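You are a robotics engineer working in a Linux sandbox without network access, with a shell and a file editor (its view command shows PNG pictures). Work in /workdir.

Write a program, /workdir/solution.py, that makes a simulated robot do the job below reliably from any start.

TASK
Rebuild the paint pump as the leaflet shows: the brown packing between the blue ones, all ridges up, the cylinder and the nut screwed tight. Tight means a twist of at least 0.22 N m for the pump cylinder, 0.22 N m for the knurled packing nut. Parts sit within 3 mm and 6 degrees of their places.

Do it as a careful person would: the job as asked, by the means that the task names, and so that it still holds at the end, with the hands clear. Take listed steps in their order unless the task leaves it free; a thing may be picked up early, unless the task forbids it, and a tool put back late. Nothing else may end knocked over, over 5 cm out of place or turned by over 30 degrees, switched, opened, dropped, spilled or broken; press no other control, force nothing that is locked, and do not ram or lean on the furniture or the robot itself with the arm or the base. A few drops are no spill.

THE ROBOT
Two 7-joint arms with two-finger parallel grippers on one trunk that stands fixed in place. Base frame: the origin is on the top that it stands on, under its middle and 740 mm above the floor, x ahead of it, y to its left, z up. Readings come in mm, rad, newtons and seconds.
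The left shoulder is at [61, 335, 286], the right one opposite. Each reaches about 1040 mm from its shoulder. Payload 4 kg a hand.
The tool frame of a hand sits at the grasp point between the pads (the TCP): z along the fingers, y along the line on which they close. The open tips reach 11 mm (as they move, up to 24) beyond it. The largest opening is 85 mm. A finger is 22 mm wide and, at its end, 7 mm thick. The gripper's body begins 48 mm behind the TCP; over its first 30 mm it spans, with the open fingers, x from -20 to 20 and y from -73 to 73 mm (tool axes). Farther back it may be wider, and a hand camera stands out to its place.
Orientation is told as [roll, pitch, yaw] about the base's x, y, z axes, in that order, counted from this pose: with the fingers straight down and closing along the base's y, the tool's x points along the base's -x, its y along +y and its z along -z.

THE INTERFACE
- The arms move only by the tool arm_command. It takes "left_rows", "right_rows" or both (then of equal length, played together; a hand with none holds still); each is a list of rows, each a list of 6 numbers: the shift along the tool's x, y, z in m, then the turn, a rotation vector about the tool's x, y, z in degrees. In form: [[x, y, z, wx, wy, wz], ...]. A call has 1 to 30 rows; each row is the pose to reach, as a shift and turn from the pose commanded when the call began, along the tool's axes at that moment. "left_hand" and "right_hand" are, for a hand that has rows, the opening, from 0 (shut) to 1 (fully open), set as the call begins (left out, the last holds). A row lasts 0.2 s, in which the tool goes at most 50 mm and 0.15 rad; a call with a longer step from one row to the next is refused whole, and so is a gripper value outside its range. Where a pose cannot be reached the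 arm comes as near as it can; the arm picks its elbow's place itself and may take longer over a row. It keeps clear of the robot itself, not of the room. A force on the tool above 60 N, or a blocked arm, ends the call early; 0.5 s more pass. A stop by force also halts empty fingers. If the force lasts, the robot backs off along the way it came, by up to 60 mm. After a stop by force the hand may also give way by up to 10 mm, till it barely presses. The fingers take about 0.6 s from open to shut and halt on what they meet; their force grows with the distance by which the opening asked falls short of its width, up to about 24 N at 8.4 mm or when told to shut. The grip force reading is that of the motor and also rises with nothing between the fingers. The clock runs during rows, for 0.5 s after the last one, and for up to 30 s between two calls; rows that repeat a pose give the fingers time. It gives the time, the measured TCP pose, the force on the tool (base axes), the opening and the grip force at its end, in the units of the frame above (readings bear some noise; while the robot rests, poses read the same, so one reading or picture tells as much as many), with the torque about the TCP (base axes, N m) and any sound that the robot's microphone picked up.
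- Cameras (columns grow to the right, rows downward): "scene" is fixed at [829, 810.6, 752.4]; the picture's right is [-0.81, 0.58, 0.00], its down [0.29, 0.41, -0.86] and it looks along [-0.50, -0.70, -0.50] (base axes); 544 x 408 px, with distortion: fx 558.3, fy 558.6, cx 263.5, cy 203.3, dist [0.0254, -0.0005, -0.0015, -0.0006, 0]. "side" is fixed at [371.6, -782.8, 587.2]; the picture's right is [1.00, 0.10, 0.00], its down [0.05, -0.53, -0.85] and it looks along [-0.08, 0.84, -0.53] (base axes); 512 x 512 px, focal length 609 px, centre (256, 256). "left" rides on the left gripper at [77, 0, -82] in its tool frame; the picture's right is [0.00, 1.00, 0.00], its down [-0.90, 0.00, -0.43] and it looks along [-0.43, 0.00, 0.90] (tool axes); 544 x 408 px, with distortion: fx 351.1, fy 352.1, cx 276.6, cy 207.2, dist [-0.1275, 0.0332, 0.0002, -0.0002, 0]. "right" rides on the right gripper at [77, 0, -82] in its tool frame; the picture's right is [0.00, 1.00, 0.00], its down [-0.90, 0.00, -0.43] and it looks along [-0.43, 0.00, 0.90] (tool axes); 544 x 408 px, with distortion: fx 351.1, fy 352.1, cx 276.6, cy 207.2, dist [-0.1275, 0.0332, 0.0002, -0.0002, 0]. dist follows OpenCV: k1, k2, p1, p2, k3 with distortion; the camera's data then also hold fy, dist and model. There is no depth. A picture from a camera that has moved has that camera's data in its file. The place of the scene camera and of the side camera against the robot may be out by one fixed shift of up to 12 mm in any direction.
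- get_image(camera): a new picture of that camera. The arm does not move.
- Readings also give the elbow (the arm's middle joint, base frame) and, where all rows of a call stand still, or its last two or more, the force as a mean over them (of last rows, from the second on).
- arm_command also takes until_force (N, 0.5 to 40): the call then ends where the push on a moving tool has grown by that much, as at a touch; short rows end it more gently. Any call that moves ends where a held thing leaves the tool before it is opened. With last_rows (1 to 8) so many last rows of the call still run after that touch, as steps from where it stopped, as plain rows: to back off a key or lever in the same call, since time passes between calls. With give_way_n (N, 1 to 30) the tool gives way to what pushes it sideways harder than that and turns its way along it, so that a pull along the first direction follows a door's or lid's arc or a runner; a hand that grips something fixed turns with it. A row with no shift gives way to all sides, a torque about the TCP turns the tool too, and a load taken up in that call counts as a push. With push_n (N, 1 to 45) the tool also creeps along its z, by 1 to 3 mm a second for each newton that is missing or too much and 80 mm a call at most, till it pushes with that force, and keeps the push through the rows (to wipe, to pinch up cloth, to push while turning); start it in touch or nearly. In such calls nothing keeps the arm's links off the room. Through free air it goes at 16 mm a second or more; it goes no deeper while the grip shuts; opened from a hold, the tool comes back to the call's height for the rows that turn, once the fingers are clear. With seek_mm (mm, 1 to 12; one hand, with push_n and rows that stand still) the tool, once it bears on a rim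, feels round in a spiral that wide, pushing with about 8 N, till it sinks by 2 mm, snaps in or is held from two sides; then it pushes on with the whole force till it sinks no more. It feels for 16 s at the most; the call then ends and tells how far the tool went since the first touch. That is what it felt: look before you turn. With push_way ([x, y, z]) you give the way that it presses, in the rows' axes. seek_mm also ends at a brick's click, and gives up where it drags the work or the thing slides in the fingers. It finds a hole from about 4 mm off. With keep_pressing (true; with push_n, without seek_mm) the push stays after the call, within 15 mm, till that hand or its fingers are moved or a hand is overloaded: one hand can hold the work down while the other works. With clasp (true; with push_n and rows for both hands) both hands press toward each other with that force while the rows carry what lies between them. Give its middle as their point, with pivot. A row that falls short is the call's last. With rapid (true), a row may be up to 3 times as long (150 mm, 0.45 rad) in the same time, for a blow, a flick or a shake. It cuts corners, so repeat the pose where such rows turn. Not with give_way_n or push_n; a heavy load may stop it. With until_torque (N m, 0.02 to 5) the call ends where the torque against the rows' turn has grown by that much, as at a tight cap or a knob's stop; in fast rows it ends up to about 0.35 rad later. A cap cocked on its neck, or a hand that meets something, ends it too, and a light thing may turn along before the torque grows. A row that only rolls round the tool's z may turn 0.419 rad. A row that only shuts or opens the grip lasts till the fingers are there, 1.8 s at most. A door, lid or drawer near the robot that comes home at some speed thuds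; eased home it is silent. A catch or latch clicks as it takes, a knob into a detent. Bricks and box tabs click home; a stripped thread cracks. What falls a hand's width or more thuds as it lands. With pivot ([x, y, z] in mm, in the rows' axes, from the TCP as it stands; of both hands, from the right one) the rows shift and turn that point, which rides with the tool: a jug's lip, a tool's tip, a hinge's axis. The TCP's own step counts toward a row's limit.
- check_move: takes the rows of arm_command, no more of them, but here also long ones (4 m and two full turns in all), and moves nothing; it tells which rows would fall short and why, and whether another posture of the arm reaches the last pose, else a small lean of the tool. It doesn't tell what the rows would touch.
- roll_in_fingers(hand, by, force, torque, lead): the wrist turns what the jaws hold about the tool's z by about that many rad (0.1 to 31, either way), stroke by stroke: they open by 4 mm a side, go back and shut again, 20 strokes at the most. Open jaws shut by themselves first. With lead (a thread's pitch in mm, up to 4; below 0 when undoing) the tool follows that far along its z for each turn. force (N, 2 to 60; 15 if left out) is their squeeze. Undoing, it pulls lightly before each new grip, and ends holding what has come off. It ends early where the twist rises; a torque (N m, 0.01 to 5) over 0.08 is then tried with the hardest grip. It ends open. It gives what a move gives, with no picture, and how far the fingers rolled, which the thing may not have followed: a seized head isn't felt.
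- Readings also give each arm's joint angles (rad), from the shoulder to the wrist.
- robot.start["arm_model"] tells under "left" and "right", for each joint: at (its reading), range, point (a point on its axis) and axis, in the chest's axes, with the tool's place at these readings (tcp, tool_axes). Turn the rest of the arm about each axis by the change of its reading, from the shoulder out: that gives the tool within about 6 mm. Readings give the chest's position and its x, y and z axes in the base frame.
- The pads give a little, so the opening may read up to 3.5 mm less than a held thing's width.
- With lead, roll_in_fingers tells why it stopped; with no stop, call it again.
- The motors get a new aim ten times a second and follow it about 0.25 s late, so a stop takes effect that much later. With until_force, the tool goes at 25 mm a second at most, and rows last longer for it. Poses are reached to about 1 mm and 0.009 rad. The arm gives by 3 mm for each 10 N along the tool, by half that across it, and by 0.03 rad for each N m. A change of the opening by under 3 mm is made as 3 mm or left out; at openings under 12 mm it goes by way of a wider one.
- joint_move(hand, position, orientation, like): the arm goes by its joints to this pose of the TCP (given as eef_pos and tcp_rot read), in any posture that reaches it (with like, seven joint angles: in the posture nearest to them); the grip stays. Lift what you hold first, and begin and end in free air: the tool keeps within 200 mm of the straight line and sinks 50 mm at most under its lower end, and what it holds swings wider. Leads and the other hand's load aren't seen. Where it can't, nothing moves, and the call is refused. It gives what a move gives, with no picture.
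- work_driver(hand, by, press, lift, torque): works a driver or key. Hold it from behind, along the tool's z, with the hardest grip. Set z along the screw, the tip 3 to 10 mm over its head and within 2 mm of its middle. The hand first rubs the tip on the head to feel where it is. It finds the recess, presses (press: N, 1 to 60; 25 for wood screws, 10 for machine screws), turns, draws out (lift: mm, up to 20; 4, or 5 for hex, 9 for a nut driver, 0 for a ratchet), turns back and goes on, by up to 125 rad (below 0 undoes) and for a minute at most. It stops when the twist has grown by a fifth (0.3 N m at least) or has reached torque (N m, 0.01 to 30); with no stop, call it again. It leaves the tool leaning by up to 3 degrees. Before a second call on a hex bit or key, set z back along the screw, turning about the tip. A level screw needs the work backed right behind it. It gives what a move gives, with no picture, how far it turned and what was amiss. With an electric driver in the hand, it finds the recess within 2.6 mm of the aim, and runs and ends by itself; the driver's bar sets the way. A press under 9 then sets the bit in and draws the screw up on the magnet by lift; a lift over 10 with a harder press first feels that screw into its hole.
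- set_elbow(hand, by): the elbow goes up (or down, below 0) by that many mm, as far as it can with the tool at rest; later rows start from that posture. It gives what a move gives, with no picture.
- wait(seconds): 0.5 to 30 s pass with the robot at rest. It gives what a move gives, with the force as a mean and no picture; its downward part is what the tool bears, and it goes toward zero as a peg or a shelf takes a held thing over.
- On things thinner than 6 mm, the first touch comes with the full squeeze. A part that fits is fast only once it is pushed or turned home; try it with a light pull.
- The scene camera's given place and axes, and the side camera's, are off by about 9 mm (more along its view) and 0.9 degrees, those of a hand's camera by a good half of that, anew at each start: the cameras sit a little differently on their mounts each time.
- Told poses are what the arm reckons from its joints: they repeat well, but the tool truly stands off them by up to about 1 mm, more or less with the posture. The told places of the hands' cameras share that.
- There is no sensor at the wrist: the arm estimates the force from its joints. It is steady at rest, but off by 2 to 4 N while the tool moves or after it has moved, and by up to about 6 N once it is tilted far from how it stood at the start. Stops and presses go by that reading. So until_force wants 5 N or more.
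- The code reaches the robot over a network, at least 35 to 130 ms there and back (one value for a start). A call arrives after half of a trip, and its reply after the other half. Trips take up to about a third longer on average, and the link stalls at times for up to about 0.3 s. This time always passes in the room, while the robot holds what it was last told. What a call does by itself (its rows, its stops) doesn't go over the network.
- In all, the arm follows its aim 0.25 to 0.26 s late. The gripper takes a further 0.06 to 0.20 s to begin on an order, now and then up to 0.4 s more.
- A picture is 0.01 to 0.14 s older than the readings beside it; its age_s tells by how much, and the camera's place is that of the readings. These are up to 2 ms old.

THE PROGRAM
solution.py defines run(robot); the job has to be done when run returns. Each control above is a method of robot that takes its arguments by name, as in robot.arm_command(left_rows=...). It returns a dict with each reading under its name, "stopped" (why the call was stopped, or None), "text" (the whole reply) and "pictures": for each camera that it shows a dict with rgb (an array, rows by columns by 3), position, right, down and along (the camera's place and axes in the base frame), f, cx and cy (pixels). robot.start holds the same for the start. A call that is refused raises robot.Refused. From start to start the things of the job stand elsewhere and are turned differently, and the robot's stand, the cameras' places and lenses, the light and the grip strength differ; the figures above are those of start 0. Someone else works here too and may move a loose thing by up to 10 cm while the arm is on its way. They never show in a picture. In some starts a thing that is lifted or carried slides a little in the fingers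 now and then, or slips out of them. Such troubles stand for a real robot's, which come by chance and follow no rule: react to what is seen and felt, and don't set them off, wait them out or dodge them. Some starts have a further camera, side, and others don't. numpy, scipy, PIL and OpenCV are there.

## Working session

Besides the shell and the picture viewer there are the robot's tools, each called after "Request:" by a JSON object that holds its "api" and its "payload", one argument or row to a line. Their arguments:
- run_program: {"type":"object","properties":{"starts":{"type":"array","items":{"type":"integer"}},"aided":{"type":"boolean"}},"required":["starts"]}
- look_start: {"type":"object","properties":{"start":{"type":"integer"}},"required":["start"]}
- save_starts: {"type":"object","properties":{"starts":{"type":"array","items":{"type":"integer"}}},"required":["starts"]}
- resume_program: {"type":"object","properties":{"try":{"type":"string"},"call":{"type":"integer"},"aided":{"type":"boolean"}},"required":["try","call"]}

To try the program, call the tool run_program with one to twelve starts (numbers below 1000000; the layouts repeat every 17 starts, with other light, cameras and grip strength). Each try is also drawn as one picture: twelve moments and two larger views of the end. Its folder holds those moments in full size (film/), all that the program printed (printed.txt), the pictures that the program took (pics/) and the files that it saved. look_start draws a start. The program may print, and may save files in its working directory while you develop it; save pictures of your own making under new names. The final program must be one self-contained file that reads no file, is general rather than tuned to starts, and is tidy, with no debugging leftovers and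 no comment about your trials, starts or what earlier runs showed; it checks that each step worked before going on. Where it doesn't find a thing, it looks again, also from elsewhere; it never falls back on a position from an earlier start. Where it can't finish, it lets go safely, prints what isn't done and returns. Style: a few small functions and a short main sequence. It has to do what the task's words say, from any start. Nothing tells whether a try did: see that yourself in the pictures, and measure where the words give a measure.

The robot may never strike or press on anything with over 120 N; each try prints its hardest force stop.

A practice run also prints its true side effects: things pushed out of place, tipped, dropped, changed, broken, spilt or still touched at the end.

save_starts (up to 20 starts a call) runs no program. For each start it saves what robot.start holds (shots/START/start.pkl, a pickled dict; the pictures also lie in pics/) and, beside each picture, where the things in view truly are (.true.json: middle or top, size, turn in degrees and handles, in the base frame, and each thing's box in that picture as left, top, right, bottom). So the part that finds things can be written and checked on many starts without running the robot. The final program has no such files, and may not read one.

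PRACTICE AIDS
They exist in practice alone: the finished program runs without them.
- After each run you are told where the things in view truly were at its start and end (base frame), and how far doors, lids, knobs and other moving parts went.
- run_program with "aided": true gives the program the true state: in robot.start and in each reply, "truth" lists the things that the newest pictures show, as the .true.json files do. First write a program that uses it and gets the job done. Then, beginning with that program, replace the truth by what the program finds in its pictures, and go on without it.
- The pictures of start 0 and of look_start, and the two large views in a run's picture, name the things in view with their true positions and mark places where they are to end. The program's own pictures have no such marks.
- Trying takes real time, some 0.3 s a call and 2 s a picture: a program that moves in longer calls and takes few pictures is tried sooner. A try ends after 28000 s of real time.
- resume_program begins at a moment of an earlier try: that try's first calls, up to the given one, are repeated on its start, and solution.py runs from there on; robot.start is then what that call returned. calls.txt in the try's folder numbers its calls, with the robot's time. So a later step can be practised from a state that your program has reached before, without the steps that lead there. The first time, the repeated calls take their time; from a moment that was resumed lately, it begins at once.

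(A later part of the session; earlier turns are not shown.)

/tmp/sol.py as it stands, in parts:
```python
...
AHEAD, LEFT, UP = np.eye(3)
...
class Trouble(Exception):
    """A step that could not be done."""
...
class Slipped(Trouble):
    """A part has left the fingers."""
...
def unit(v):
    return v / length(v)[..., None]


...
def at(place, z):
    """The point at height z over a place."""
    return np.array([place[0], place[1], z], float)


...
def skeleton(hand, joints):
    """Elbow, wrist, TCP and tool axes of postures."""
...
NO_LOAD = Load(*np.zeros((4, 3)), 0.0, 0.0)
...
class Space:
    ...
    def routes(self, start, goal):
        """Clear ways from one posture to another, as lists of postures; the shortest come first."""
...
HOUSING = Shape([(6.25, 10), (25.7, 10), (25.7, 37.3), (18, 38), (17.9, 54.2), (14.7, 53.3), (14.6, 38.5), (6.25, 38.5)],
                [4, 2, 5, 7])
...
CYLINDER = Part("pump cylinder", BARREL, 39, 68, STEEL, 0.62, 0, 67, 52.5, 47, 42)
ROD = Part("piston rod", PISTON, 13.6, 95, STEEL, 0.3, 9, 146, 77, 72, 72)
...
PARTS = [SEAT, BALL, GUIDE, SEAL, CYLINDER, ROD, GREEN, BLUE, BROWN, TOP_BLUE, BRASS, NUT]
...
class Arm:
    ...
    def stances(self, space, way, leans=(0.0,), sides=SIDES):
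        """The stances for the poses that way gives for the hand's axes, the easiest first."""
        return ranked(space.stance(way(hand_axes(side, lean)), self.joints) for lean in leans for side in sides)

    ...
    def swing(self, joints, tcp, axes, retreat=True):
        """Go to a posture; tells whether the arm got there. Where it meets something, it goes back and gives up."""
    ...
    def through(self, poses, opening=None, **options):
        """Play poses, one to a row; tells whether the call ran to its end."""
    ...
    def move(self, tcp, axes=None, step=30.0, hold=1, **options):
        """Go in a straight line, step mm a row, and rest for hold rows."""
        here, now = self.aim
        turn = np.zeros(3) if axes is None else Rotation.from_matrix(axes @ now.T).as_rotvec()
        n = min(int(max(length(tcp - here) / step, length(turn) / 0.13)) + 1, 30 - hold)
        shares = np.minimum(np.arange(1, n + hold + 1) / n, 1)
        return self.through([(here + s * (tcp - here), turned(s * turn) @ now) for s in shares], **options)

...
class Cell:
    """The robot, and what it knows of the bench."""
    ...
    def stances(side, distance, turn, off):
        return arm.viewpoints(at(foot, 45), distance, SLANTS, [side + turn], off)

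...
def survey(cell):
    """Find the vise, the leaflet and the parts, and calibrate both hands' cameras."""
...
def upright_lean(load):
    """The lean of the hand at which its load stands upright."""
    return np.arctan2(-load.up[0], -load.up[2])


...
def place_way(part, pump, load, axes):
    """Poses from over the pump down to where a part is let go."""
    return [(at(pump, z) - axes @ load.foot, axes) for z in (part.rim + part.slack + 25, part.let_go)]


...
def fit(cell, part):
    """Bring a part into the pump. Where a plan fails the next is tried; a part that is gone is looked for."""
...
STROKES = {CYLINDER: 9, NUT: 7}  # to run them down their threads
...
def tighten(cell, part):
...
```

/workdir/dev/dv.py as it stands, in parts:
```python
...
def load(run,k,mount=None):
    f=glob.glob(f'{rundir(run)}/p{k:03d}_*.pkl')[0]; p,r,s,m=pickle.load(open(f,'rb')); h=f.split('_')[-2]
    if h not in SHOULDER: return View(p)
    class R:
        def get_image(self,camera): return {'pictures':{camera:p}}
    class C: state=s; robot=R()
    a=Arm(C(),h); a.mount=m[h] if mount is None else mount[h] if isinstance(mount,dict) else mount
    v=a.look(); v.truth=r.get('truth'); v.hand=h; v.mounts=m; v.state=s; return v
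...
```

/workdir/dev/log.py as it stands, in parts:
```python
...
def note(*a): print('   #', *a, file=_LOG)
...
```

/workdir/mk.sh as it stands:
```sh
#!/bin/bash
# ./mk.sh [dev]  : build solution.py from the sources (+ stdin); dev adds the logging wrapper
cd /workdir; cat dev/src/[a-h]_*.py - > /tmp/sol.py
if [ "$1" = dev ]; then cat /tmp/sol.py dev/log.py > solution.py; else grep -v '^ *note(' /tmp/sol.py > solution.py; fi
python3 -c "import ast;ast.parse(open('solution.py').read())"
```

```bash
cd /workdir; cat > dev/x_drop.py <<'E'

_RNG=np.random.default_rng()
_DROP={}
_place=place
def place(arm,part):
    if not _DROP.pop(part,0): return _place(arm,part)
    if _RNG.uniform()<0.55:
        arm.move(arm.aim[0]+_RNG.uniform(0,80)*arm.aim[1][:,2]); step=_RNG.uniform(0,10)*UP
    else:
        space=arm.space(part.opening,without=[HOUSING])
        goal=arm.stances(space,lambda axes:place_way(part,arm.pump,arm.load,axes),[upright_lean(arm.load)])[0]
        route=[arm.joints]+next(arm.space().routes(arm.joints,goal.joints))
        s=_RNG.uniform(0.05,0.7)*(len(route)-1); k=int(s); q=route[k]+(s-k)*(route[k+1]-route[k])
        for w in route[1:k+1]+[q]: arm.swing(w,*skeleton(arm.hand,w)[2:])
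        step=unit(at(goal.tcp-arm.tcp,0))*_RNG.uniform(0,12)
    tcp,axes=arm.aim
    note('DROP',part.name,(tcp+axes@arm.load.foot).round(),step.round(),arm.cell.state['clock'])
    arm.load=NO_LOAD
    arm.through([(tcp+k*step,axes) for k in (1,2,3)],part.width+_RNG.uniform(3,9))
    raise Slipped('dropped on purpose')
_search=search
def search(cell,part,tried):
    cell.deadline=min(cell.deadline,cell.t0+450)
    if cell.state['clock']>cell.t0+600: raise Trouble('time cap')
    _search(cell,part,tried)
import builtins
def print(*a,**k): builtins.print(*a,**k) if k or str(a[0]).startswith(('!!','Trace')) else note('SAY',*a)
def run(robot):
    cell=Cell(robot); survey(cell)
    for p in PARTS: _DROP[p]=_RNG.uniform()<_SHARE
    for part in PARTS:
        cell.t0=cell.state['clock']
        if cell.t0>_CAP: return
        try:
            fit(cell,part)
            if part in STROKES: tighten(cell,part)
        except Trouble as e:
            print('!!',part.name,e); note('!!',part.name,e); cell.loose.pop(part,0)
            if part in (CYLINDER,ROD): return
_SHARE,_CAP=0.8,1900
E
./mk.sh dev < dev/x_drop.py
```

```text
(no output)
```

Request:
{"api": "run_program", "payload": {
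  "starts": [0,1,3,5,6,8,11,13]
}}

```text
start 0: the program ran to its end; ended at 2004 s after 886 calls; force stops 0; side effects: none; picture: runs/042_start0/film.png
truly, at the start (base frame, mm): valve seat middle [306.0, -144.0, 22.0], turned 80.0 degrees; valve ball middle [294.0, -213.0, 26.0], turned 80.0 degrees; ball guide middle [282.0, -282.0, 21.0], turned 80.0 degrees; black seal middle [235.0, -157.0, 21.0], turned 80.0 degrees; piston rod middle [217.0, -245.0, 70.0], turned 80.0 degrees; green gland middle [302.0, 171.0, 22.0], turned 87.0 degrees; blue packing middle [224.0, 45.0, 21.0], turned 87.0 degrees; brown packing middle [298.0, 106.0, 21.0], turned 87.0 degrees; blue packing middle [228.0, 110.0, 21.0], turned 87.0 degrees; brass gland middle [232.0, 174.0, 23.0], turned 87.0 degrees; pump cylinder middle [-21.0, -145.0, 52.0], turned 69.0 degrees; knurled packing nut middle [48.0, 109.0, 13.0], turned 65.0 degrees; packing board middle [263.0, 108.0, 11.0], turned 87.0 degrees; valve parts board middle [260.0, -207.0, 15.0], turned 80.0 degrees
truly, at the end (base frame, mm): valve seat middle [115.0, -70.0, 41.0], turned 148.0 degrees; valve ball middle [15.0, -204.0, 8.0], turned 94.0 degrees; ball guide middle [115.0, -70.0, 56.0], turned 53.0 degrees; black seal middle [115.0, -70.0, 40.0], turned -1.0 degrees; piston rod middle [115.0, -70.0, 133.0], turned 153.0 degrees; green gland middle [115.0, -70.0, 127.0], turned 26.0 degrees; blue packing middle [115.0, -69.0, 132.0], turned -114.0 degrees; brown packing middle [115.0, -70.0, 136.0], turned 116.0 degrees; blue packing middle [115.0, -70.0, 140.0], turned 61.0 degrees; brass gland middle [115.0, -70.0, 146.0], turned -120.0 degrees; pump cylinder middle [115.0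, -70.0, 94.0], turned 88.0 degrees; knurled packing nut middle [115.0, -70.0, 150.0], turned 14.0 degrees; leaflet middle [-181.0, 3.0, 133.0], turned 92.0 degrees; valve parts board middle [248.0, -278.0, 15.0], turned 59.0 degrees; packing board middle [264.0, 107.0, 11.0], turned 87.0 degrees
!! valve ball the valve ball is not to be found

start 1: the program ran to its end; ended at 1482 s after 693 calls; force stops 0; side effects: none; picture: runs/042_start1/film.png
truly, at the start (base frame, mm): valve seat middle [263.0, -135.0, 22.0], turned 97.0 degrees; valve ball middle [272.0, -205.0, 26.0], turned 97.0 degrees; ball guide middle [280.0, -274.0, 21.0], turned 97.0 degrees; black seal middle [199.0, -168.0, 21.0], turned 97.0 degrees; piston rod middle [208.0, -258.0, 70.0], turned 97.0 degrees; green gland middle [256.0, 266.0, 22.0], turned 95.0 degrees; blue packing middle [197.0, 131.0, 21.0], turned 95.0 degrees; brown packing middle [262.0, 201.0, 21.0], turned 95.0 degrees; blue packing middle [192.0, 195.0, 21.0], turned 95.0 degrees; brass gland middle [186.0, 260.0, 23.0], turned 95.0 degrees; pump cylinder middle [36.0, -210.0, 52.0], turned 58.0 degrees; knurled packing nut middle [8.0, 90.0, 13.0], turned 88.0 degrees; packing board middle [227.0, 198.0, 11.0], turned 95.0 degrees; valve parts board middle [237.0, -209.0, 15.0], turned 97.0 degrees
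truly, at the end (base frame, mm): valve seat middle [115.0, -20.0, 41.0], turned 102.0 degrees; valve ball middle [115.0, -20.0, 49.0], turned 142.0 degrees; ball guide middle [114.0, -20.0, 56.0], turned 147.0 degrees; black seal middle [115.0, -20.0, 40.0], turned 131.0 degrees; piston rod middle [115.0, -20.0, 133.0], turned 59.0 degrees; green gland middle [115.0, -20.0, 127.0], turned -30.0 degrees; blue packing middle [115.0, -20.0, 132.0], turned -92.0 degrees; brown packing middle [114.0, -20.0, 136.0], turned 100.0 degrees; blue packing middle [114.0, -19.0, 140.0], turned 170.0 degrees; brass gland middle [115.0, -19.0, 146.0], turned 103.0 degrees; pump cylinder middle [115.0, -20.0, 94.0], turned -14.0 degrees; knurled packing nut middle [115.0, -20.0, 150.0], turned 33.0 degrees; leaflet middle [-166.0, 36.0, 133.0], turned 92.0 degrees; valve parts board middle [237.0, -209.0, 15.0], turned 97.0 degrees; packing board middle [227.0, 198.0, 11.0], turned 95.0 degrees

start 3: the program ran to its end; ended at 1411 s after 495 calls; force stops 0; side effects: none; picture: runs/042_start3/film.png
truly, at the start (base frame, mm): valve seat middle [135.0, -234.0, 22.0], turned -39.0 degrees; valve ball middle [80.0, -190.0, 26.0], turned -39.0 degrees; ball guide middle [26.0, -146.0, 21.0], turned -39.0 degrees; black seal middle [158.0, -166.0, 21.0], turned -39.0 degrees; piston rod middle [89.0, -108.0, 70.0], turned -39.0 degrees; green gland middle [412.0, -603.0, 22.0], turned -38.0 degrees; blue packing middle [352.0, -468.0, 21.0], turned -38.0 degrees; brown packing middle [361.0, -563.0, 21.0], turned -38.0 degrees; blue packing middle [404.0, -508.0, 21.0], turned -38.0 degrees; brass gland middle [455.0, -548.0, 23.0], turned -38.0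 degrees; pump cylinder middle [313.0, -151.0, 52.0], turned -28.0 degrees; knurled packing nut middle [518.0, -347.0, 13.0], turned -62.0 degrees; leaflet middle [427.0, -31.0, 133.0], turned -50.0 degrees; packing board middle [382.0, -536.0, 11.0], turned -38.0 degrees
truly, at the end (base frame, mm): valve seat middle [293.0, -315.0, 41.0], turned -119.0 degrees; valve ball middle [293.0, -315.0, 49.0], turned -9.0 degrees; ball guide middle [293.0, -315.0, 56.0], turned 15.0 degrees; black seal middle [294.0, -315.0, 40.0], turned -34.0 degrees; piston rod middle [87.0, -108.0, 70.0], turned -70.0 degrees; green gland middle [412.0, -603.0, 22.0], turned -38.0 degrees; blue packing middle [352.0, -468.0, 21.0], turned -38.0 degrees; brown packing middle [361.0, -563.0, 21.0], turned -38.0 degrees; blue packing middle [404.0, -508.0, 21.0], turned -38.0 degrees; brass gland middle [455.0, -548.0, 23.0], turned -38.0 degrees; pump cylinder middle [293.0, -315.0, 94.0], turned -89.0 degrees; knurled packing nut middle [518.0, -347.0, 13.0], turned -62.0 degrees; leaflet middle [427.0, -31.0, 133.0], turned -50.0 degrees; packing board middle [382.0, -536.0, 11.0], turned -38.0 degrees; valve parts board middle [100.0, -164.0, 15.0], turned -39.0 degrees
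!! piston rod the piston rod is not to be found

start 5: the program ran to its end; ended at 1920 s after 845 calls; force stops 2, the hardest at 81 N; side effects: none; picture: runs/042_start5/film.png
truly, at the start (base frame, mm): valve seat middle [144.0, -196.0, 22.0], turned -70.0 degrees; valve ball middle [120.0, -130.0, 26.0], turned -70.0 degrees; ball guide middle [96.0, -65.0, 21.0], turned -70.0 degrees; black seal middle [199.0, -149.0, 21.0], turned -70.0 degrees; piston rod middle [170.0, -64.0, 70.0], turned -70.0 degrees; green gland middle [406.0, -596.0, 22.0], turned -35.0 degrees; blue packing middle [341.0, -463.0, 21.0], turned -35.0 degrees; brown packing middle [353.0, -558.0, 21.0], turned -35.0 degrees; blue packing middle [394.0, -501.0, 21.0], turned -35.0 degrees; brass gland middle [447.0, -539.0, 23.0], turned -35.0 degrees; pump cylinder middle [340.0, -180.0, 52.0], turned -79.0 degrees; knurled packing nut middle [445.0, -286.0, 13.0], turned -16.0 degrees; packing board middle [374.0, -530.0, 11.0], turned -35.0 degrees; leaflet middle [530.0, -81.0, 133.0], turned -32.0 degrees
truly, at the end (base frame, mm): valve seat middle [294.0, -314.0, 41.0], turned -46.0 degrees; valve ball middle [325.0, -143.0, 8.0], turned 123.0 degrees; ball guide middle [294.0, -315.0, 56.0], turned 45.0 degrees; black seal middle [120.0, -280.0, 11.0], turned -102.0 degrees; piston rod middle [165.0, -236.0, 18.0], turned -100.0 degrees; green gland middle [406.0, -596.0, 22.0], turned -35.0 degrees; blue packing middle [341.0, -463.0, 21.0], turned -35.0 degrees; brown packing middle [353.0, -558.0, 21.0], turned -35.0 degrees; blue packing middle [394.0, -501.0, 21.0], turned -35.0 degrees; brass gland middle [447.0, -539.0, 23.0], turned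 -35.0 degrees; pump cylinder middle [341.0, -180.0, 52.0], turned -79.0 degrees; knurled packing nut middle [445.0, -286.0, 13.0], turned -16.0 degrees; valve parts board middle [167.0, -212.0, 15.0], turned -123.0 degrees; packing board middle [374.0, -530.0, 11.0], turned -35.0 degrees; leaflet middle [530.0, -81.0, 133.0], turned -32.0 degrees
!! valve ball time cap
!! black seal the black seal is not to be found

start 6: the program ran to its end; ended at 1436 s after 533 calls; force stops 0; side effects: pm guide on the floor; picture: runs/042_start6/film.png
truly, at the start (base frame, mm): valve seat middle [274.0, -124.0, 22.0], turned 88.0 degrees; valve ball middle [271.0, -194.0, 26.0], turned 88.0 degrees; ball guide middle [268.0, -264.0, 21.0], turned 88.0 degrees; black seal middle [205.0, -146.0, 21.0], turned 88.0 degrees; piston rod middle [200.0, -236.0, 70.0], turned 88.0 degrees; green gland middle [258.0, 327.0, 22.0], turned 78.0 degrees; blue packing middle [162.0, 214.0, 21.0], turned 78.0 degrees; brown packing middle [244.0, 263.0, 21.0], turned 78.0 degrees; blue packing middle [175.0, 278.0, 21.0], turned 78.0 degrees; brass gland middle [189.0, 341.0, 23.0], turned 78.0 degrees; pump cylinder middle [69.0, -188.0, 52.0], turned 105.0 degrees; knurled packing nut middle [6.0, 101.0, 13.0], turned 94.0 degrees; valve parts board middle [236.0, -193.0, 15.0], turned 88.0 degrees; packing board middle [210.0, 271.0, 11.0], turned 78.0 degrees
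truly, at the end (base frame, mm): valve seat middle [115.0, 30.0, 41.0], turned 151.0 degrees; valve ball middle [115.0, 30.0, 49.0], turned 162.0 degrees; ball guide middle [527.0, 109.0, -726.0], turned -43.0 degrees; black seal middle [115.0, 29.0, 40.0], turned 75.0 degrees; piston rod middle [251.0, 104.0, 8.0], turned -126.0 degrees; green gland middle [258.0, 327.0, 22.0], turned 78.0 degrees; blue packing middle [162.0, 214.0, 21.0], turned 78.0 degrees; brown packing middle [244.0, 263.0, 21.0], turned 78.0 degrees; blue packing middle [175.0, 278.0, 21.0], turned 78.0 degrees; brass gland middle [189.0, 341.0, 23.0], turned 78.0 degrees; pump cylinder middle [115.0, 30.0, 94.0], turned -176.0 degrees; knurled packing nut middle [6.0, 101.0, 13.0], turned 94.0 degrees; packing board middle [210.0, 271.0, 11.0], turned 78.0 degrees; valve parts board middle [239.0, -194.0, 15.0], turned 86.0 degrees
!! ball guide the ball guide is not to be found
!! piston rod the piston rod is not to be found

start 8: the program ran to its end; ended at 1405 s after 571 calls; force stops 0; side effects: none; picture: runs/042_start8/film.png
truly, at the start (base frame, mm): valve seat middle [244.0, -208.0, 22.0], turned 93.0 degrees; valve ball middle [248.0, -278.0, 26.0], turned 93.0 degrees; ball guide middle [252.0, -348.0, 21.0], turned 93.0 degrees; black seal middle [178.0, -237.0, 21.0], turned 93.0 degrees; piston rod middle [181.0, -327.0, 70.0], turned 93.0 degrees; green gland middle [254.0, 257.0, 22.0], turned 93.0 degrees; blue packing middle [192.0, 124.0, 21.0], turned 93.0 degrees; brown packing middle [258.0, 193.0, 21.0], turned 93.0 degrees; blue packing middle [188.0, 189.0, 21.0], turned 93.0 degrees; brass gland middle [184.0, 254.0, 23.0], turned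 93.0 degrees; pump cylinder middle [-8.0, -189.0, 52.0], turned 100.0 degrees; knurled packing nut middle [89.0, 56.0, 13.0], turned 72.0 degrees; packing board middle [223.0, 191.0, 11.0], turned 93.0 degrees; valve parts board middle [213.0, -280.0, 15.0], turned 93.0 degrees
truly, at the end (base frame, mm): valve seat middle [115.0, -70.0, 41.0], turned 151.0 degrees; valve ball middle [248.0, -278.0, 26.0], turned 89.0 degrees; ball guide middle [115.0, -70.0, 56.0], turned 56.0 degrees; black seal middle [115.0, -69.0, 40.0], turned -119.0 degrees; piston rod middle [181.0, -327.0, 70.0], turned 93.0 degrees; green gland middle [254.0, 257.0, 22.0], turned 93.0 degrees; blue packing middle [192.0, 124.0, 21.0], turned 93.0 degrees; brown packing middle [258.0, 193.0, 21.0], turned 93.0 degrees; blue packing middle [188.0, 189.0, 21.0], turned 93.0 degrees; brass gland middle [184.0, 254.0, 23.0], turned 93.0 degrees; pump cylinder middle [115.0, -70.0, 94.0], turned 111.0 degrees; knurled packing nut middle [89.0, 56.0, 13.0], turned 72.0 degrees; valve parts board middle [213.0, -280.0, 15.0], turned 93.0 degrees; leaflet middle [-183.0, -124.0, 133.0], turned 84.0 degrees; packing board middle [223.0, 191.0, 11.0], turned 93.0 degrees
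!! valve ball the valve ball is not to be found
!! pump cylinder the pump cylinder is not both down and tight

start 11: the program ran to its end; ended at 1321 s after 476 calls; force stops 0; side effects: pm ball on the floor; picture: runs/042_start11/film.png
truly, at the start (base frame, mm): valve seat middle [114.0, -237.0, 22.0], turned -64.0 degrees; valve ball middle [84.0, -174.0, 26.0], turned -64.0 degrees; ball guide middle [54.0, -111.0, 21.0], turned -64.0 degrees; black seal middle [165.0, -186.0, 21.0], turned -64.0 degrees; piston rod middle [128.0, -104.0, 70.0], turned -64.0 degrees; green gland middle [374.0, -615.0, 22.0], turned -58.0 degrees; blue packing middle [364.0, -467.0, 21.0], turned -58.0 degrees; brown packing middle [339.0, -559.0, 21.0], turned -58.0 degrees; blue packing middle [399.0, -522.0, 21.0], turned -58.0 degrees; brass gland middle [433.0, -578.0, 23.0], turned -58.0 degrees; pump cylinder middle [292.0, -121.0, 52.0], turned -58.0 degrees; knurled packing nut middle [466.0, -418.0, 13.0], turned -34.0 degrees; packing board middle [369.0, -541.0, 11.0], turned -58.0 degrees; leaflet middle [491.0, -99.0, 133.0], turned -42.0 degrees
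truly, at the end (base frame, mm): valve seat middle [293.0, -315.0, 41.0], turned -45.0 degrees; ball guide middle [293.0, -314.0, 56.0], turned 152.0 degrees; black seal middle [294.0, -315.0, 40.0], turned -85.0 degrees; piston rod middle [137.0, -93.0, 70.0], turned -84.0 degrees; green gland middle [374.0, -615.0, 22.0], turned -58.0 degrees; blue packing middle [364.0, -467.0, 21.0], turned -58.0 degrees; brown packing middle [339.0, -559.0, 21.0], turned -58.0 degrees; blue packing middle [399.0, -522.0, 21.0], turned -58.0 degrees; brass gland middle [433.0, -578.0, 23.0], turned -58.0 degrees; pump cylinder middle [459.0, -180.0, 21.0], turned -95.0 degrees; knurled packing nut middle [466.0, -418.0, 13.0], turned -34.0 degrees; leaflet middle [519.0, -70.0, 133.0], turned -34.0 degrees; packing board middle [369.0, -541.0, 11.0], turned -58.0 degrees; valve parts board middle [107.0, -142.0, 15.0], turned -83.0 degrees
!! valve ball the valve ball can't be brought into the pump
!! pump cylinder the pump cylinder is not to be found

start 13: the program ran to its end; ended at 2088 s after 868 calls; force stops 0; side effects: pm gland low on the floor; picture: runs/042_start13/film.png
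truly, at the start (base frame, mm): valve seat middle [202.0, -68.0, 22.0], turned 126.0 degrees; valve ball middle [243.0, -125.0, 26.0], turned 126.0 degrees; ball guide middle [283.0, -182.0, 21.0], turned 126.0 degrees; black seal middle [161.0, -128.0, 21.0], turned 126.0 degrees; piston rod middle [212.0, -202.0, 70.0], turned 126.0 degrees; green gland middle [265.0, 350.0, 22.0], turned 98.0 degrees; blue packing middle [214.0, 211.0, 21.0], turned 98.0 degrees; brown packing middle [274.0, 286.0, 21.0], turned 98.0 degrees; blue packing middle [205.0, 276.0, 21.0], turned 98.0 degrees; brass gland middle [196.0, 340.0, 23.0], turned 98.0 degrees; pump cylinder middle [-26.0, -148.0, 52.0], turned 120.0 degrees; knurled packing nut middle [58.0, 213.0, 13.0], turned 82.0 degrees; valve parts board middle [214.0, -145.0, 15.0], turned 126.0 degrees
truly, at the end (base frame, mm): valve seat middle [115.0, 30.0, 41.0], turned -44.0 degrees; valve ball middle [189.0, -76.0, 17.0], turned 136.0 degrees; ball guide middle [115.0, 30.0, 56.0], turned -95.0 degrees; black seal middle [115.0, 30.0, 40.0], turned -1.0 degrees; piston rod middle [115.0, 30.0, 133.0], turned 74.0 degrees; green gland middle [1366.0, -636.0, -726.0], turned -43.0 degrees; blue packing middle [115.0, 31.0, 127.0], turned -109.0 degrees; brown packing middle [115.0, 31.0, 131.0], turned 113.0 degrees; blue packing middle [115.0, 30.0, 136.0], turned -164.0 degrees; brass gland middle [196.0, 340.0, 23.0], turned 98.0 degrees; pump cylinder middle [115.0, 30.0, 94.0], turned 154.0 degrees; knurled packing nut middle [58.0, 213.0, 13.0], turned 82.0 degrees; valve parts board middle [218.0, -146.0, 15.0], turned 124.0 degrees; leaflet middle [-202.0, 38.0, 133.0], turned 99.0 degrees; packing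 board middle [240.0, 281.0, 11.0], turned 98.0 degrees
!! valve ball the valve ball is not to be found
!! green gland the green gland is not to be found
```

```bash
cd /workdir; ls; wc -l dev/src/*.py; cat mk.sh; ls runs | tail -12
```

```text
dev
mk.sh
mont.py
pics
runs
shots
solution.py
start0
   80 dev/src/a_head.py
  230 dev/src/b_vision.py
   96 dev/src/c_arm.py
  121 dev/src/d_plan.py
   49 dev/src/e_parts.py
  204 dev/src/f_cell.py
  360 dev/src/g_survey.py
  317 dev/src/h_job.py
 1457 total
#!/bin/bash
# ./mk.sh [dev]  : build solution.py from the sources (+ stdin); dev adds the logging wrapper
cd /workdir; cat dev/src/[a-h]_*.py - > /tmp/sol.py
if [ "$1" = dev ]; then cat /tmp/sol.py dev/log.py > solution.py; else grep -v '^ *note(' /tmp/sol.py > solution.py; fi
python3 -c "import ast;ast.parse(open('solution.py').read())"
041_start71
041_start72
041_start73
041_start74
042_start0
042_start1
042_start11
042_start13
042_start3
042_start5
042_start6
042_start8
```

```bash
cd /workdir; cat dev/src/a_head.py dev/src/b_vision.py
```

```text
"""Rebuild the paint pump in the leaflet's order. Lengths are in mm, angles in rad."""
from collections import namedtuple
from contextlib import suppress
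from functools import cached_property
from itertools import islice, product

import cv2
import numpy as np
from scipy.ndimage import gaussian_filter1d
from scipy.optimize import least_squares
from scipy.spatial.transform import Rotation

AHEAD, LEFT, UP = np.eye(3)
DOWN = np.diag([-1.0, 1.0, -1.0])  # the tool's axes at roll = pitch = yaw = 0
CHANCE = np.random.default_rng(0)


class Trouble(Exception):
    """A step that could not be done."""


class NoWay(Trouble):
    """An arm can't get to a place."""


class Lost(Trouble):
    """A part is not where it was taken to be."""


class Slipped(Trouble):
    """A part has left the fingers."""


def turned(vector):
    return Rotation.from_rotvec(vector).as_matrix()


def spin(axis, angle):
    return turned(np.multiply.outer(angle, axis))


def pointing(up):
    """Axes whose third points along up."""
    return spin(UP, bearing(up)) @ spin(LEFT, np.arctan2(np.hypot(*up[:2]), up[2]))


def wrap(angle):
    return (angle + np.pi) % (2 * np.pi) - np.pi


def length(v):
    return np.linalg.norm(v, axis=-1)


def unit(v):
    return v / length(v)[..., None]


def circle(n):
    """n angles all round."""
    return np.linspace(0, 2 * np.pi, int(n), endpoint=False)


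def toward(angle):
    """The level unit vector with this bearing."""
    return np.stack([np.cos(angle), np.sin(angle), 0 * angle], axis=-1)


def at(place, z):
    """The point at height z over a place."""
    return np.array([place[0], place[1], z], float)


def apart(a, b):
    """Distance in plan."""
    return float(np.hypot(a[0] - b[0], a[1] - b[1]))


def bearing(v):
    return float(np.arctan2(v[1], v[0]))

# ---------------------------------------------------------------- seeing round things

class Shape:
    """A solid of revolution: its half section as (radius, height) corners, the corners that
    show as edges (the clearest first), and the upright walls whose flanks show."""

    def __init__(self, section, edges, walls=()):
        self.section, self.corners = np.array(section, float), list(edges)
        self.edges, self.walls = self.section[self.corners], walls
        self.radius, self.height = self.section.max(axis=0)
        solid = np.zeros((1500, 300), np.uint8)
        cv2.fillPoly(solid, [np.round((self.section + [0, 10]) * 10).astype(np.int32)], 1)
        self.solid = cv2.erode(solid, np.ones((3, 3), np.uint8))

    @cached_property
    def fallen(self):
        """The same with all its outer walls and the edges of its underside."""
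        walls = [(r, low + 1, high - 1) for (r, low), (next_r, high) in zip(self.section, self.section[1:])
                 if abs(next_r - r) < 0.5 and high > low + 6]
        return Shape(self.section, [k for k in dict.fromkeys([1, *self.corners, 0]) if self.section[k, 0]], walls)

    def depth(self, up):
        """How far it reaches below its foot when its axis points along up."""
        return (self.section[:, 0] * np.hypot(*up[:2]) - self.section[:, 1] * up[2]).max()

    def outline(self, eye):
        """Points and tangents of the edges that can be seen from eye, in the shape's frame."""
        points, tangents = [], []
        for r, z in self.edges:
            out = toward(circle(24 + 2.5 * r))
            points.append(r * out + z * UP)
            tangents.append(np.cross(UP, out))
        for r, low, high in self.walls:
            if np.hypot(*eye[:2]) > 1.5 * r:
                z = np.arange(low, high, 1.5)
                for a in bearing(eye) + np.arccos(r / np.hypot(*eye[:2])) * np.array([-1, 1]):
                    points.append(np.c_[r * np.cos(a) + 0 * z, r * np.sin(a) + 0 * z, z])
                    tangents.append(np.tile(UP, (len(z), 1)))
        points, tangents = np.vstack(points), np.vstack(tangents)
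        steps = np.r_[np.arange(0.4, 5, 0.4), np.arange(5, 110, 1.5)]
        ray = points[:, None] + unit(eye - points)[:, None] * steps[:, None]
        row = np.clip(np.round((ray[..., 2] + 10) * 10), 0, 1499).astype(int)
        column = np.clip(np.round(np.hypot(ray[..., 0], ray[..., 1]) * 10), 0, 299).astype(int)
        seen = ~self.solid[row, column].any(axis=1)
        return points[seen], tangents[seen]


class Torus(Shape):
    def __init__(self, radius, height):
        super().__init__([(radius, height / 2), (radius - height / 2, 0), (radius - height / 2, height)], [0])

    def outline(self, eye):
        out = toward(circle(80))
        middle = out * (self.radius - self.height / 2) + self.height / 2 * UP
        across = unit(np.cross(np.cross(UP, out), eye - middle)) * self.height / 2
        return middle + across, np.cross(UP, out)


class MirrorBall(Shape):
    """What shows of a polished ball is the mirrored rim of what it rests on."""

    def __init__(self, radius):
        super().__init__([(0.8 * radius, 1.2 * radius), (radius, radius), (0, 0), (0, 2 * radius)], [0])

    def outline(self, eye):
        points = self.radius * (UP + unit(unit(eye - self.radius * UP) + unit(toward(circle(48)) - 0.27 * UP)))
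        return points, unit(np.roll(points, -1, axis=0) - np.roll(points, 1, axis=0))


class View:
    """A picture and the pose of its camera, corrected by the error of the camera's mount."""

    def __init__(self, picture, mount=np.zeros(6)):
        self.rgb = picture["rgb"]
        self.size = np.array(self.rgb.shape[1::-1])
        self.focal = np.array([picture["f"], picture.get("fy", picture["f"])])
        self.middle = np.array([picture["cx"], picture["cy"]])
        self.dist = np.array(picture.get("dist", np.zeros(5)), float)
        self.told = (np.array(picture["position"], float),
                     np.array([picture[k] for k in ("right", "down", "along")], float).T)
        self.free = np.ones(self.rgb.shape[:2], np.uint8)
        self.remount(mount)

    def remount(self, mount):
        position, axes = self.told
        self.eye, self.axes = position + axes @ mount[:3], axes @ turned(mount[3:])

    def project(self, points):
        local = (np.asarray(points, float) - self.eye) @ self.axes
        depth = np.maximum(local[..., 2], 1.0)
        x, y = np.clip(local[..., 0] / depth, -2, 2), np.clip(local[..., 1] / depth, -2, 2)
        k1, k2, p1, p2, k3 = self.dist
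        r = x * x + y * y
        gain = 1 + r * (k1 + r * (k2 + r * k3))
        bent = np.stack([x * gain + 2 * p1 * x * y + p2 * (r + 2 * x * x),
                         y * gain + p1 * (r + 2 * y * y) + 2 * p2 * x * y], axis=-1)
        return bent * self.focal + self.middle

    def on_level(self, pixel, z):
        """Where the ray through a pixel meets the height z."""
        flat = ((np.asarray(pixel, float) - self.middle) / self.focal).reshape(1, 1, 2)
        ray = self.axes @ np.append(cv2.undistortPoints(flat, np.eye(3), self.dist).ravel(), 1)
        return self.eye + ray * (z - self.eye[2]) / ray[2]

    def shows(self, pixels):
        inside = ((pixels > 2) & (pixels < self.size - 3)).all(axis=-1)
        u, v = np.moveaxis(np.clip(np.round(pixels), 0, self.size - 1).astype(int), -1, 0)
        return inside & (self.free[v, u] > 0)

    def colours(self, points):
        """The colours at some points; NaN where they don't show."""
        pixels = self.project(points)
        found = cv2.remap(self.blurred, pixels.reshape(1, -1, 2).astype(np.float32), None, cv2.INTER_LINEAR)
        return np.where(self.shows(pixels)[..., None], found.reshape(np.shape(points)), np.nan)

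    def scale(self, point):
        """Pixels to the millimetre at a point."""
        return self.focal[0] / np.linalg.norm(point - self.eye)

    @cached_property
    def blurred(self):
        return cv2.GaussianBlur(self.rgb.astype(np.float32), (0, 0), 0.8) + 5

    @cached_property
    def smooth(self):
        return np.sqrt(self.blurred + 5) * (20 / np.sqrt(np.percentile(self.blurred, 70) / 135))

    @cached_property
    def edge_maps(self):
        """For twelve directions, how clearly an edge with that normal runs through each pixel."""
        gx = cv2.Sobel(self.smooth, -1, 1, 0, scale=0.125)
        gy = cv2.Sobel(self.smooth, -1, 0, 1, scale=0.125)
        xx, xy, yy = (gx * gx).sum(2), (gx * gy).sum(2), (gy * gy).sum(2)
        total = xx + yy + 1e-3
        maps = []
        for a in np.arange(12) * np.pi / 12:
            share = (xx * np.cos(a) ** 2 + xy * np.sin(2 * a) + yy * np.sin(a) ** 2) / total
            maps.append((share ** 4 * total / (total + 16) * self.free).astype(np.float32))
        return maps

    def trace(self, shape, foot, axes=np.eye(3)):
        """A shape's outline as it would show: its points, their pixels and normals there."""
        points, tangents = shape.outline((self.eye - foot) @ axes)
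        world = foot + points @ axes.T
        pixels = self.project(world)
        along = unit(self.project(world + 0.1 * tangents @ axes.T) - pixels + 1e-9)
        return points, pixels, np.c_[along[:, 1], -along[:, 0]]

    def match(self, shape, foot, reach, axes=np.eye(3)):
        """Slide a shape's outline over the picture by up to reach; gives the best score and shift."""
        _, pixels, normals = self.trace(shape, foot, axes)
        n = int(np.ceil(reach * self.scale(foot + shape.height * UP)))
        bins = np.round(np.arctan2(normals[:, 1], normals[:, 0]) * 12 / np.pi).astype(int) % 12
        votes, count = np.zeros((2, 2 * n + 1, 2 * n + 1), np.float32)
        for pixel, k in zip(np.round(pixels).astype(int), bins):
            (u0, v0), (u1, v1) = np.clip(pixel - n, 0, self.size), np.clip(pixel + n + 1, 0, self.size)
            window = np.s_[v0 - pixel[1] + n:v1 - pixel[1] + n, u0 - pixel[0] + n:u1 - pixel[0] + n]
            if u1 > u0 and v1 > v0:
                votes[window] += self.edge_maps[k][v0:v1, u0:u1]
                count[window] += self.free[v0:v1, u0:u1]
        score = votes / np.maximum(count, 0.7 * len(pixels) + 1)
        v, u = np.unravel_index(score.argmax(), score.shape)
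        return float(score[v, u]), np.array([u - n, v - n], float)

    def edges_near(self, shape, foot, axes, width):
        """The edges within width pixels of a shape's outline: its points, their pixels and normals."""
        points, pixels, normals = self.trace(shape, foot, axes)
        steps = np.arange(-width - 0.75, width + 0.76, 0.25)
        line = (pixels[:, None] + normals[:, None] * steps[:, None]).astype(np.float32)
        colour = cv2.remap(self.smooth, line[..., 0], line[..., 1], cv2.INTER_CUBIC)
        slope = np.linalg.norm(colour[:, 6:] - colour[:, :-6], axis=2)
        peak = slope.argmax(axis=1)
        good = (peak > 0) & (peak < slope.shape[1] - 1) & (slope.max(axis=1) > 5) & self.shows(pixels)
        found = pixels + normals * steps[peak + 3, None]
        return points[good], found[good], normals[good]

    def misfit(self, edges, foot, axes=np.eye(3)):
        points, pixels, normals = edges
        return ((self.project(foot + points @ axes.T) - pixels) * normals).sum(axis=1)


class Fix(namedtuple("Fix", "foot axes score", defaults=(np.eye(3), 0.0))):
    """How a round thing lies, and how well the pictures bear that out."""

    up = property(lambda self: self.axes[:, 2])
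    tilt = property(lambda self: np.arccos(np.clip(self.axes[2, 2], -1, 1)).round(2))


def refine(views, shape, foot, rise=0.0, lean=0.0, axes=np.eye(3)):
    """Fit a shape to the edges round it. rise and lean tell how unsure its height and tilt are."""
    def pose(x):
        turn = axes @ turned([x[3], x[4], 0])
        return foot + x[:3] + shape.height / 2 * (axes - turn)[:, 2], turn

    def residuals(x):
        return np.concatenate([v.misfit(e, *pose(x)) for v, e in zip(views, edges)] + [x / doubt])

    doubt = np.array([20, 20, rise + 1e-3, lean + 1e-5, lean + 1e-5])
    x = np.zeros(5)
    for width in (4, 4, 2.5, 1.5, 1.5) if lean > 0.1 else (2.5, 1.5, 1.5):
        edges = [v.edges_near(shape, *pose(x), width) for v in views]
        x = least_squares(residuals, x, loss="soft_l1", f_scale=0.3, x_scale=doubt, max_nfev=12).x
    return Fix(*pose(x), np.mean([v.match(shape, pose(x)[0], 0, pose(x)[1])[0] for v in views]))


def locate(view, shape, foot, reach, rise=0.0, lean=0.0, axes=np.eye(3)):
    """Find a shape within reach of a guess for its foot."""
    best = None
    for dz in np.linspace(-rise, rise, 2 * int(rise / 4) + 1) if rise >= 4 else [0.0]:
        guess = foot + dz * UP
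        for span in (reach, min(reach, 3)):
            score, shift = view.match(shape, guess, span, axes)
            edge = guess + axes[:, 2] * shape.edges[:, 1].mean()
            guess = guess + view.on_level(view.project(edge) + shift, edge[2]) - edge
        if best is None or score > best[0]:
            best = score, guess
    return refine([view], shape, best[1], rise, lean, axes)


def solve_mount(views, edges, mount, foot):
    """Fit the camera's mount and the place of a thing on the bench to its edges in several views."""
    def residuals(x):
        for view in views:
            view.remount(x[:6])
        return np.concatenate([v.misfit(e, at(x[6:], 0)) for v, e in zip(views, edges)] + [x[:6] / doubt[:6]])

    doubt = np.array([6, 6, 10, 0.01, 0.01, 0.01, 10, 10])
    x = least_squares(residuals, np.r_[mount, foot[:2]], loss="soft_l1", f_scale=0.3, x_scale=doubt, max_nfev=25).x
    return x[:6], at(x[6:], 0), float(np.median(np.abs(residuals(x))))
```

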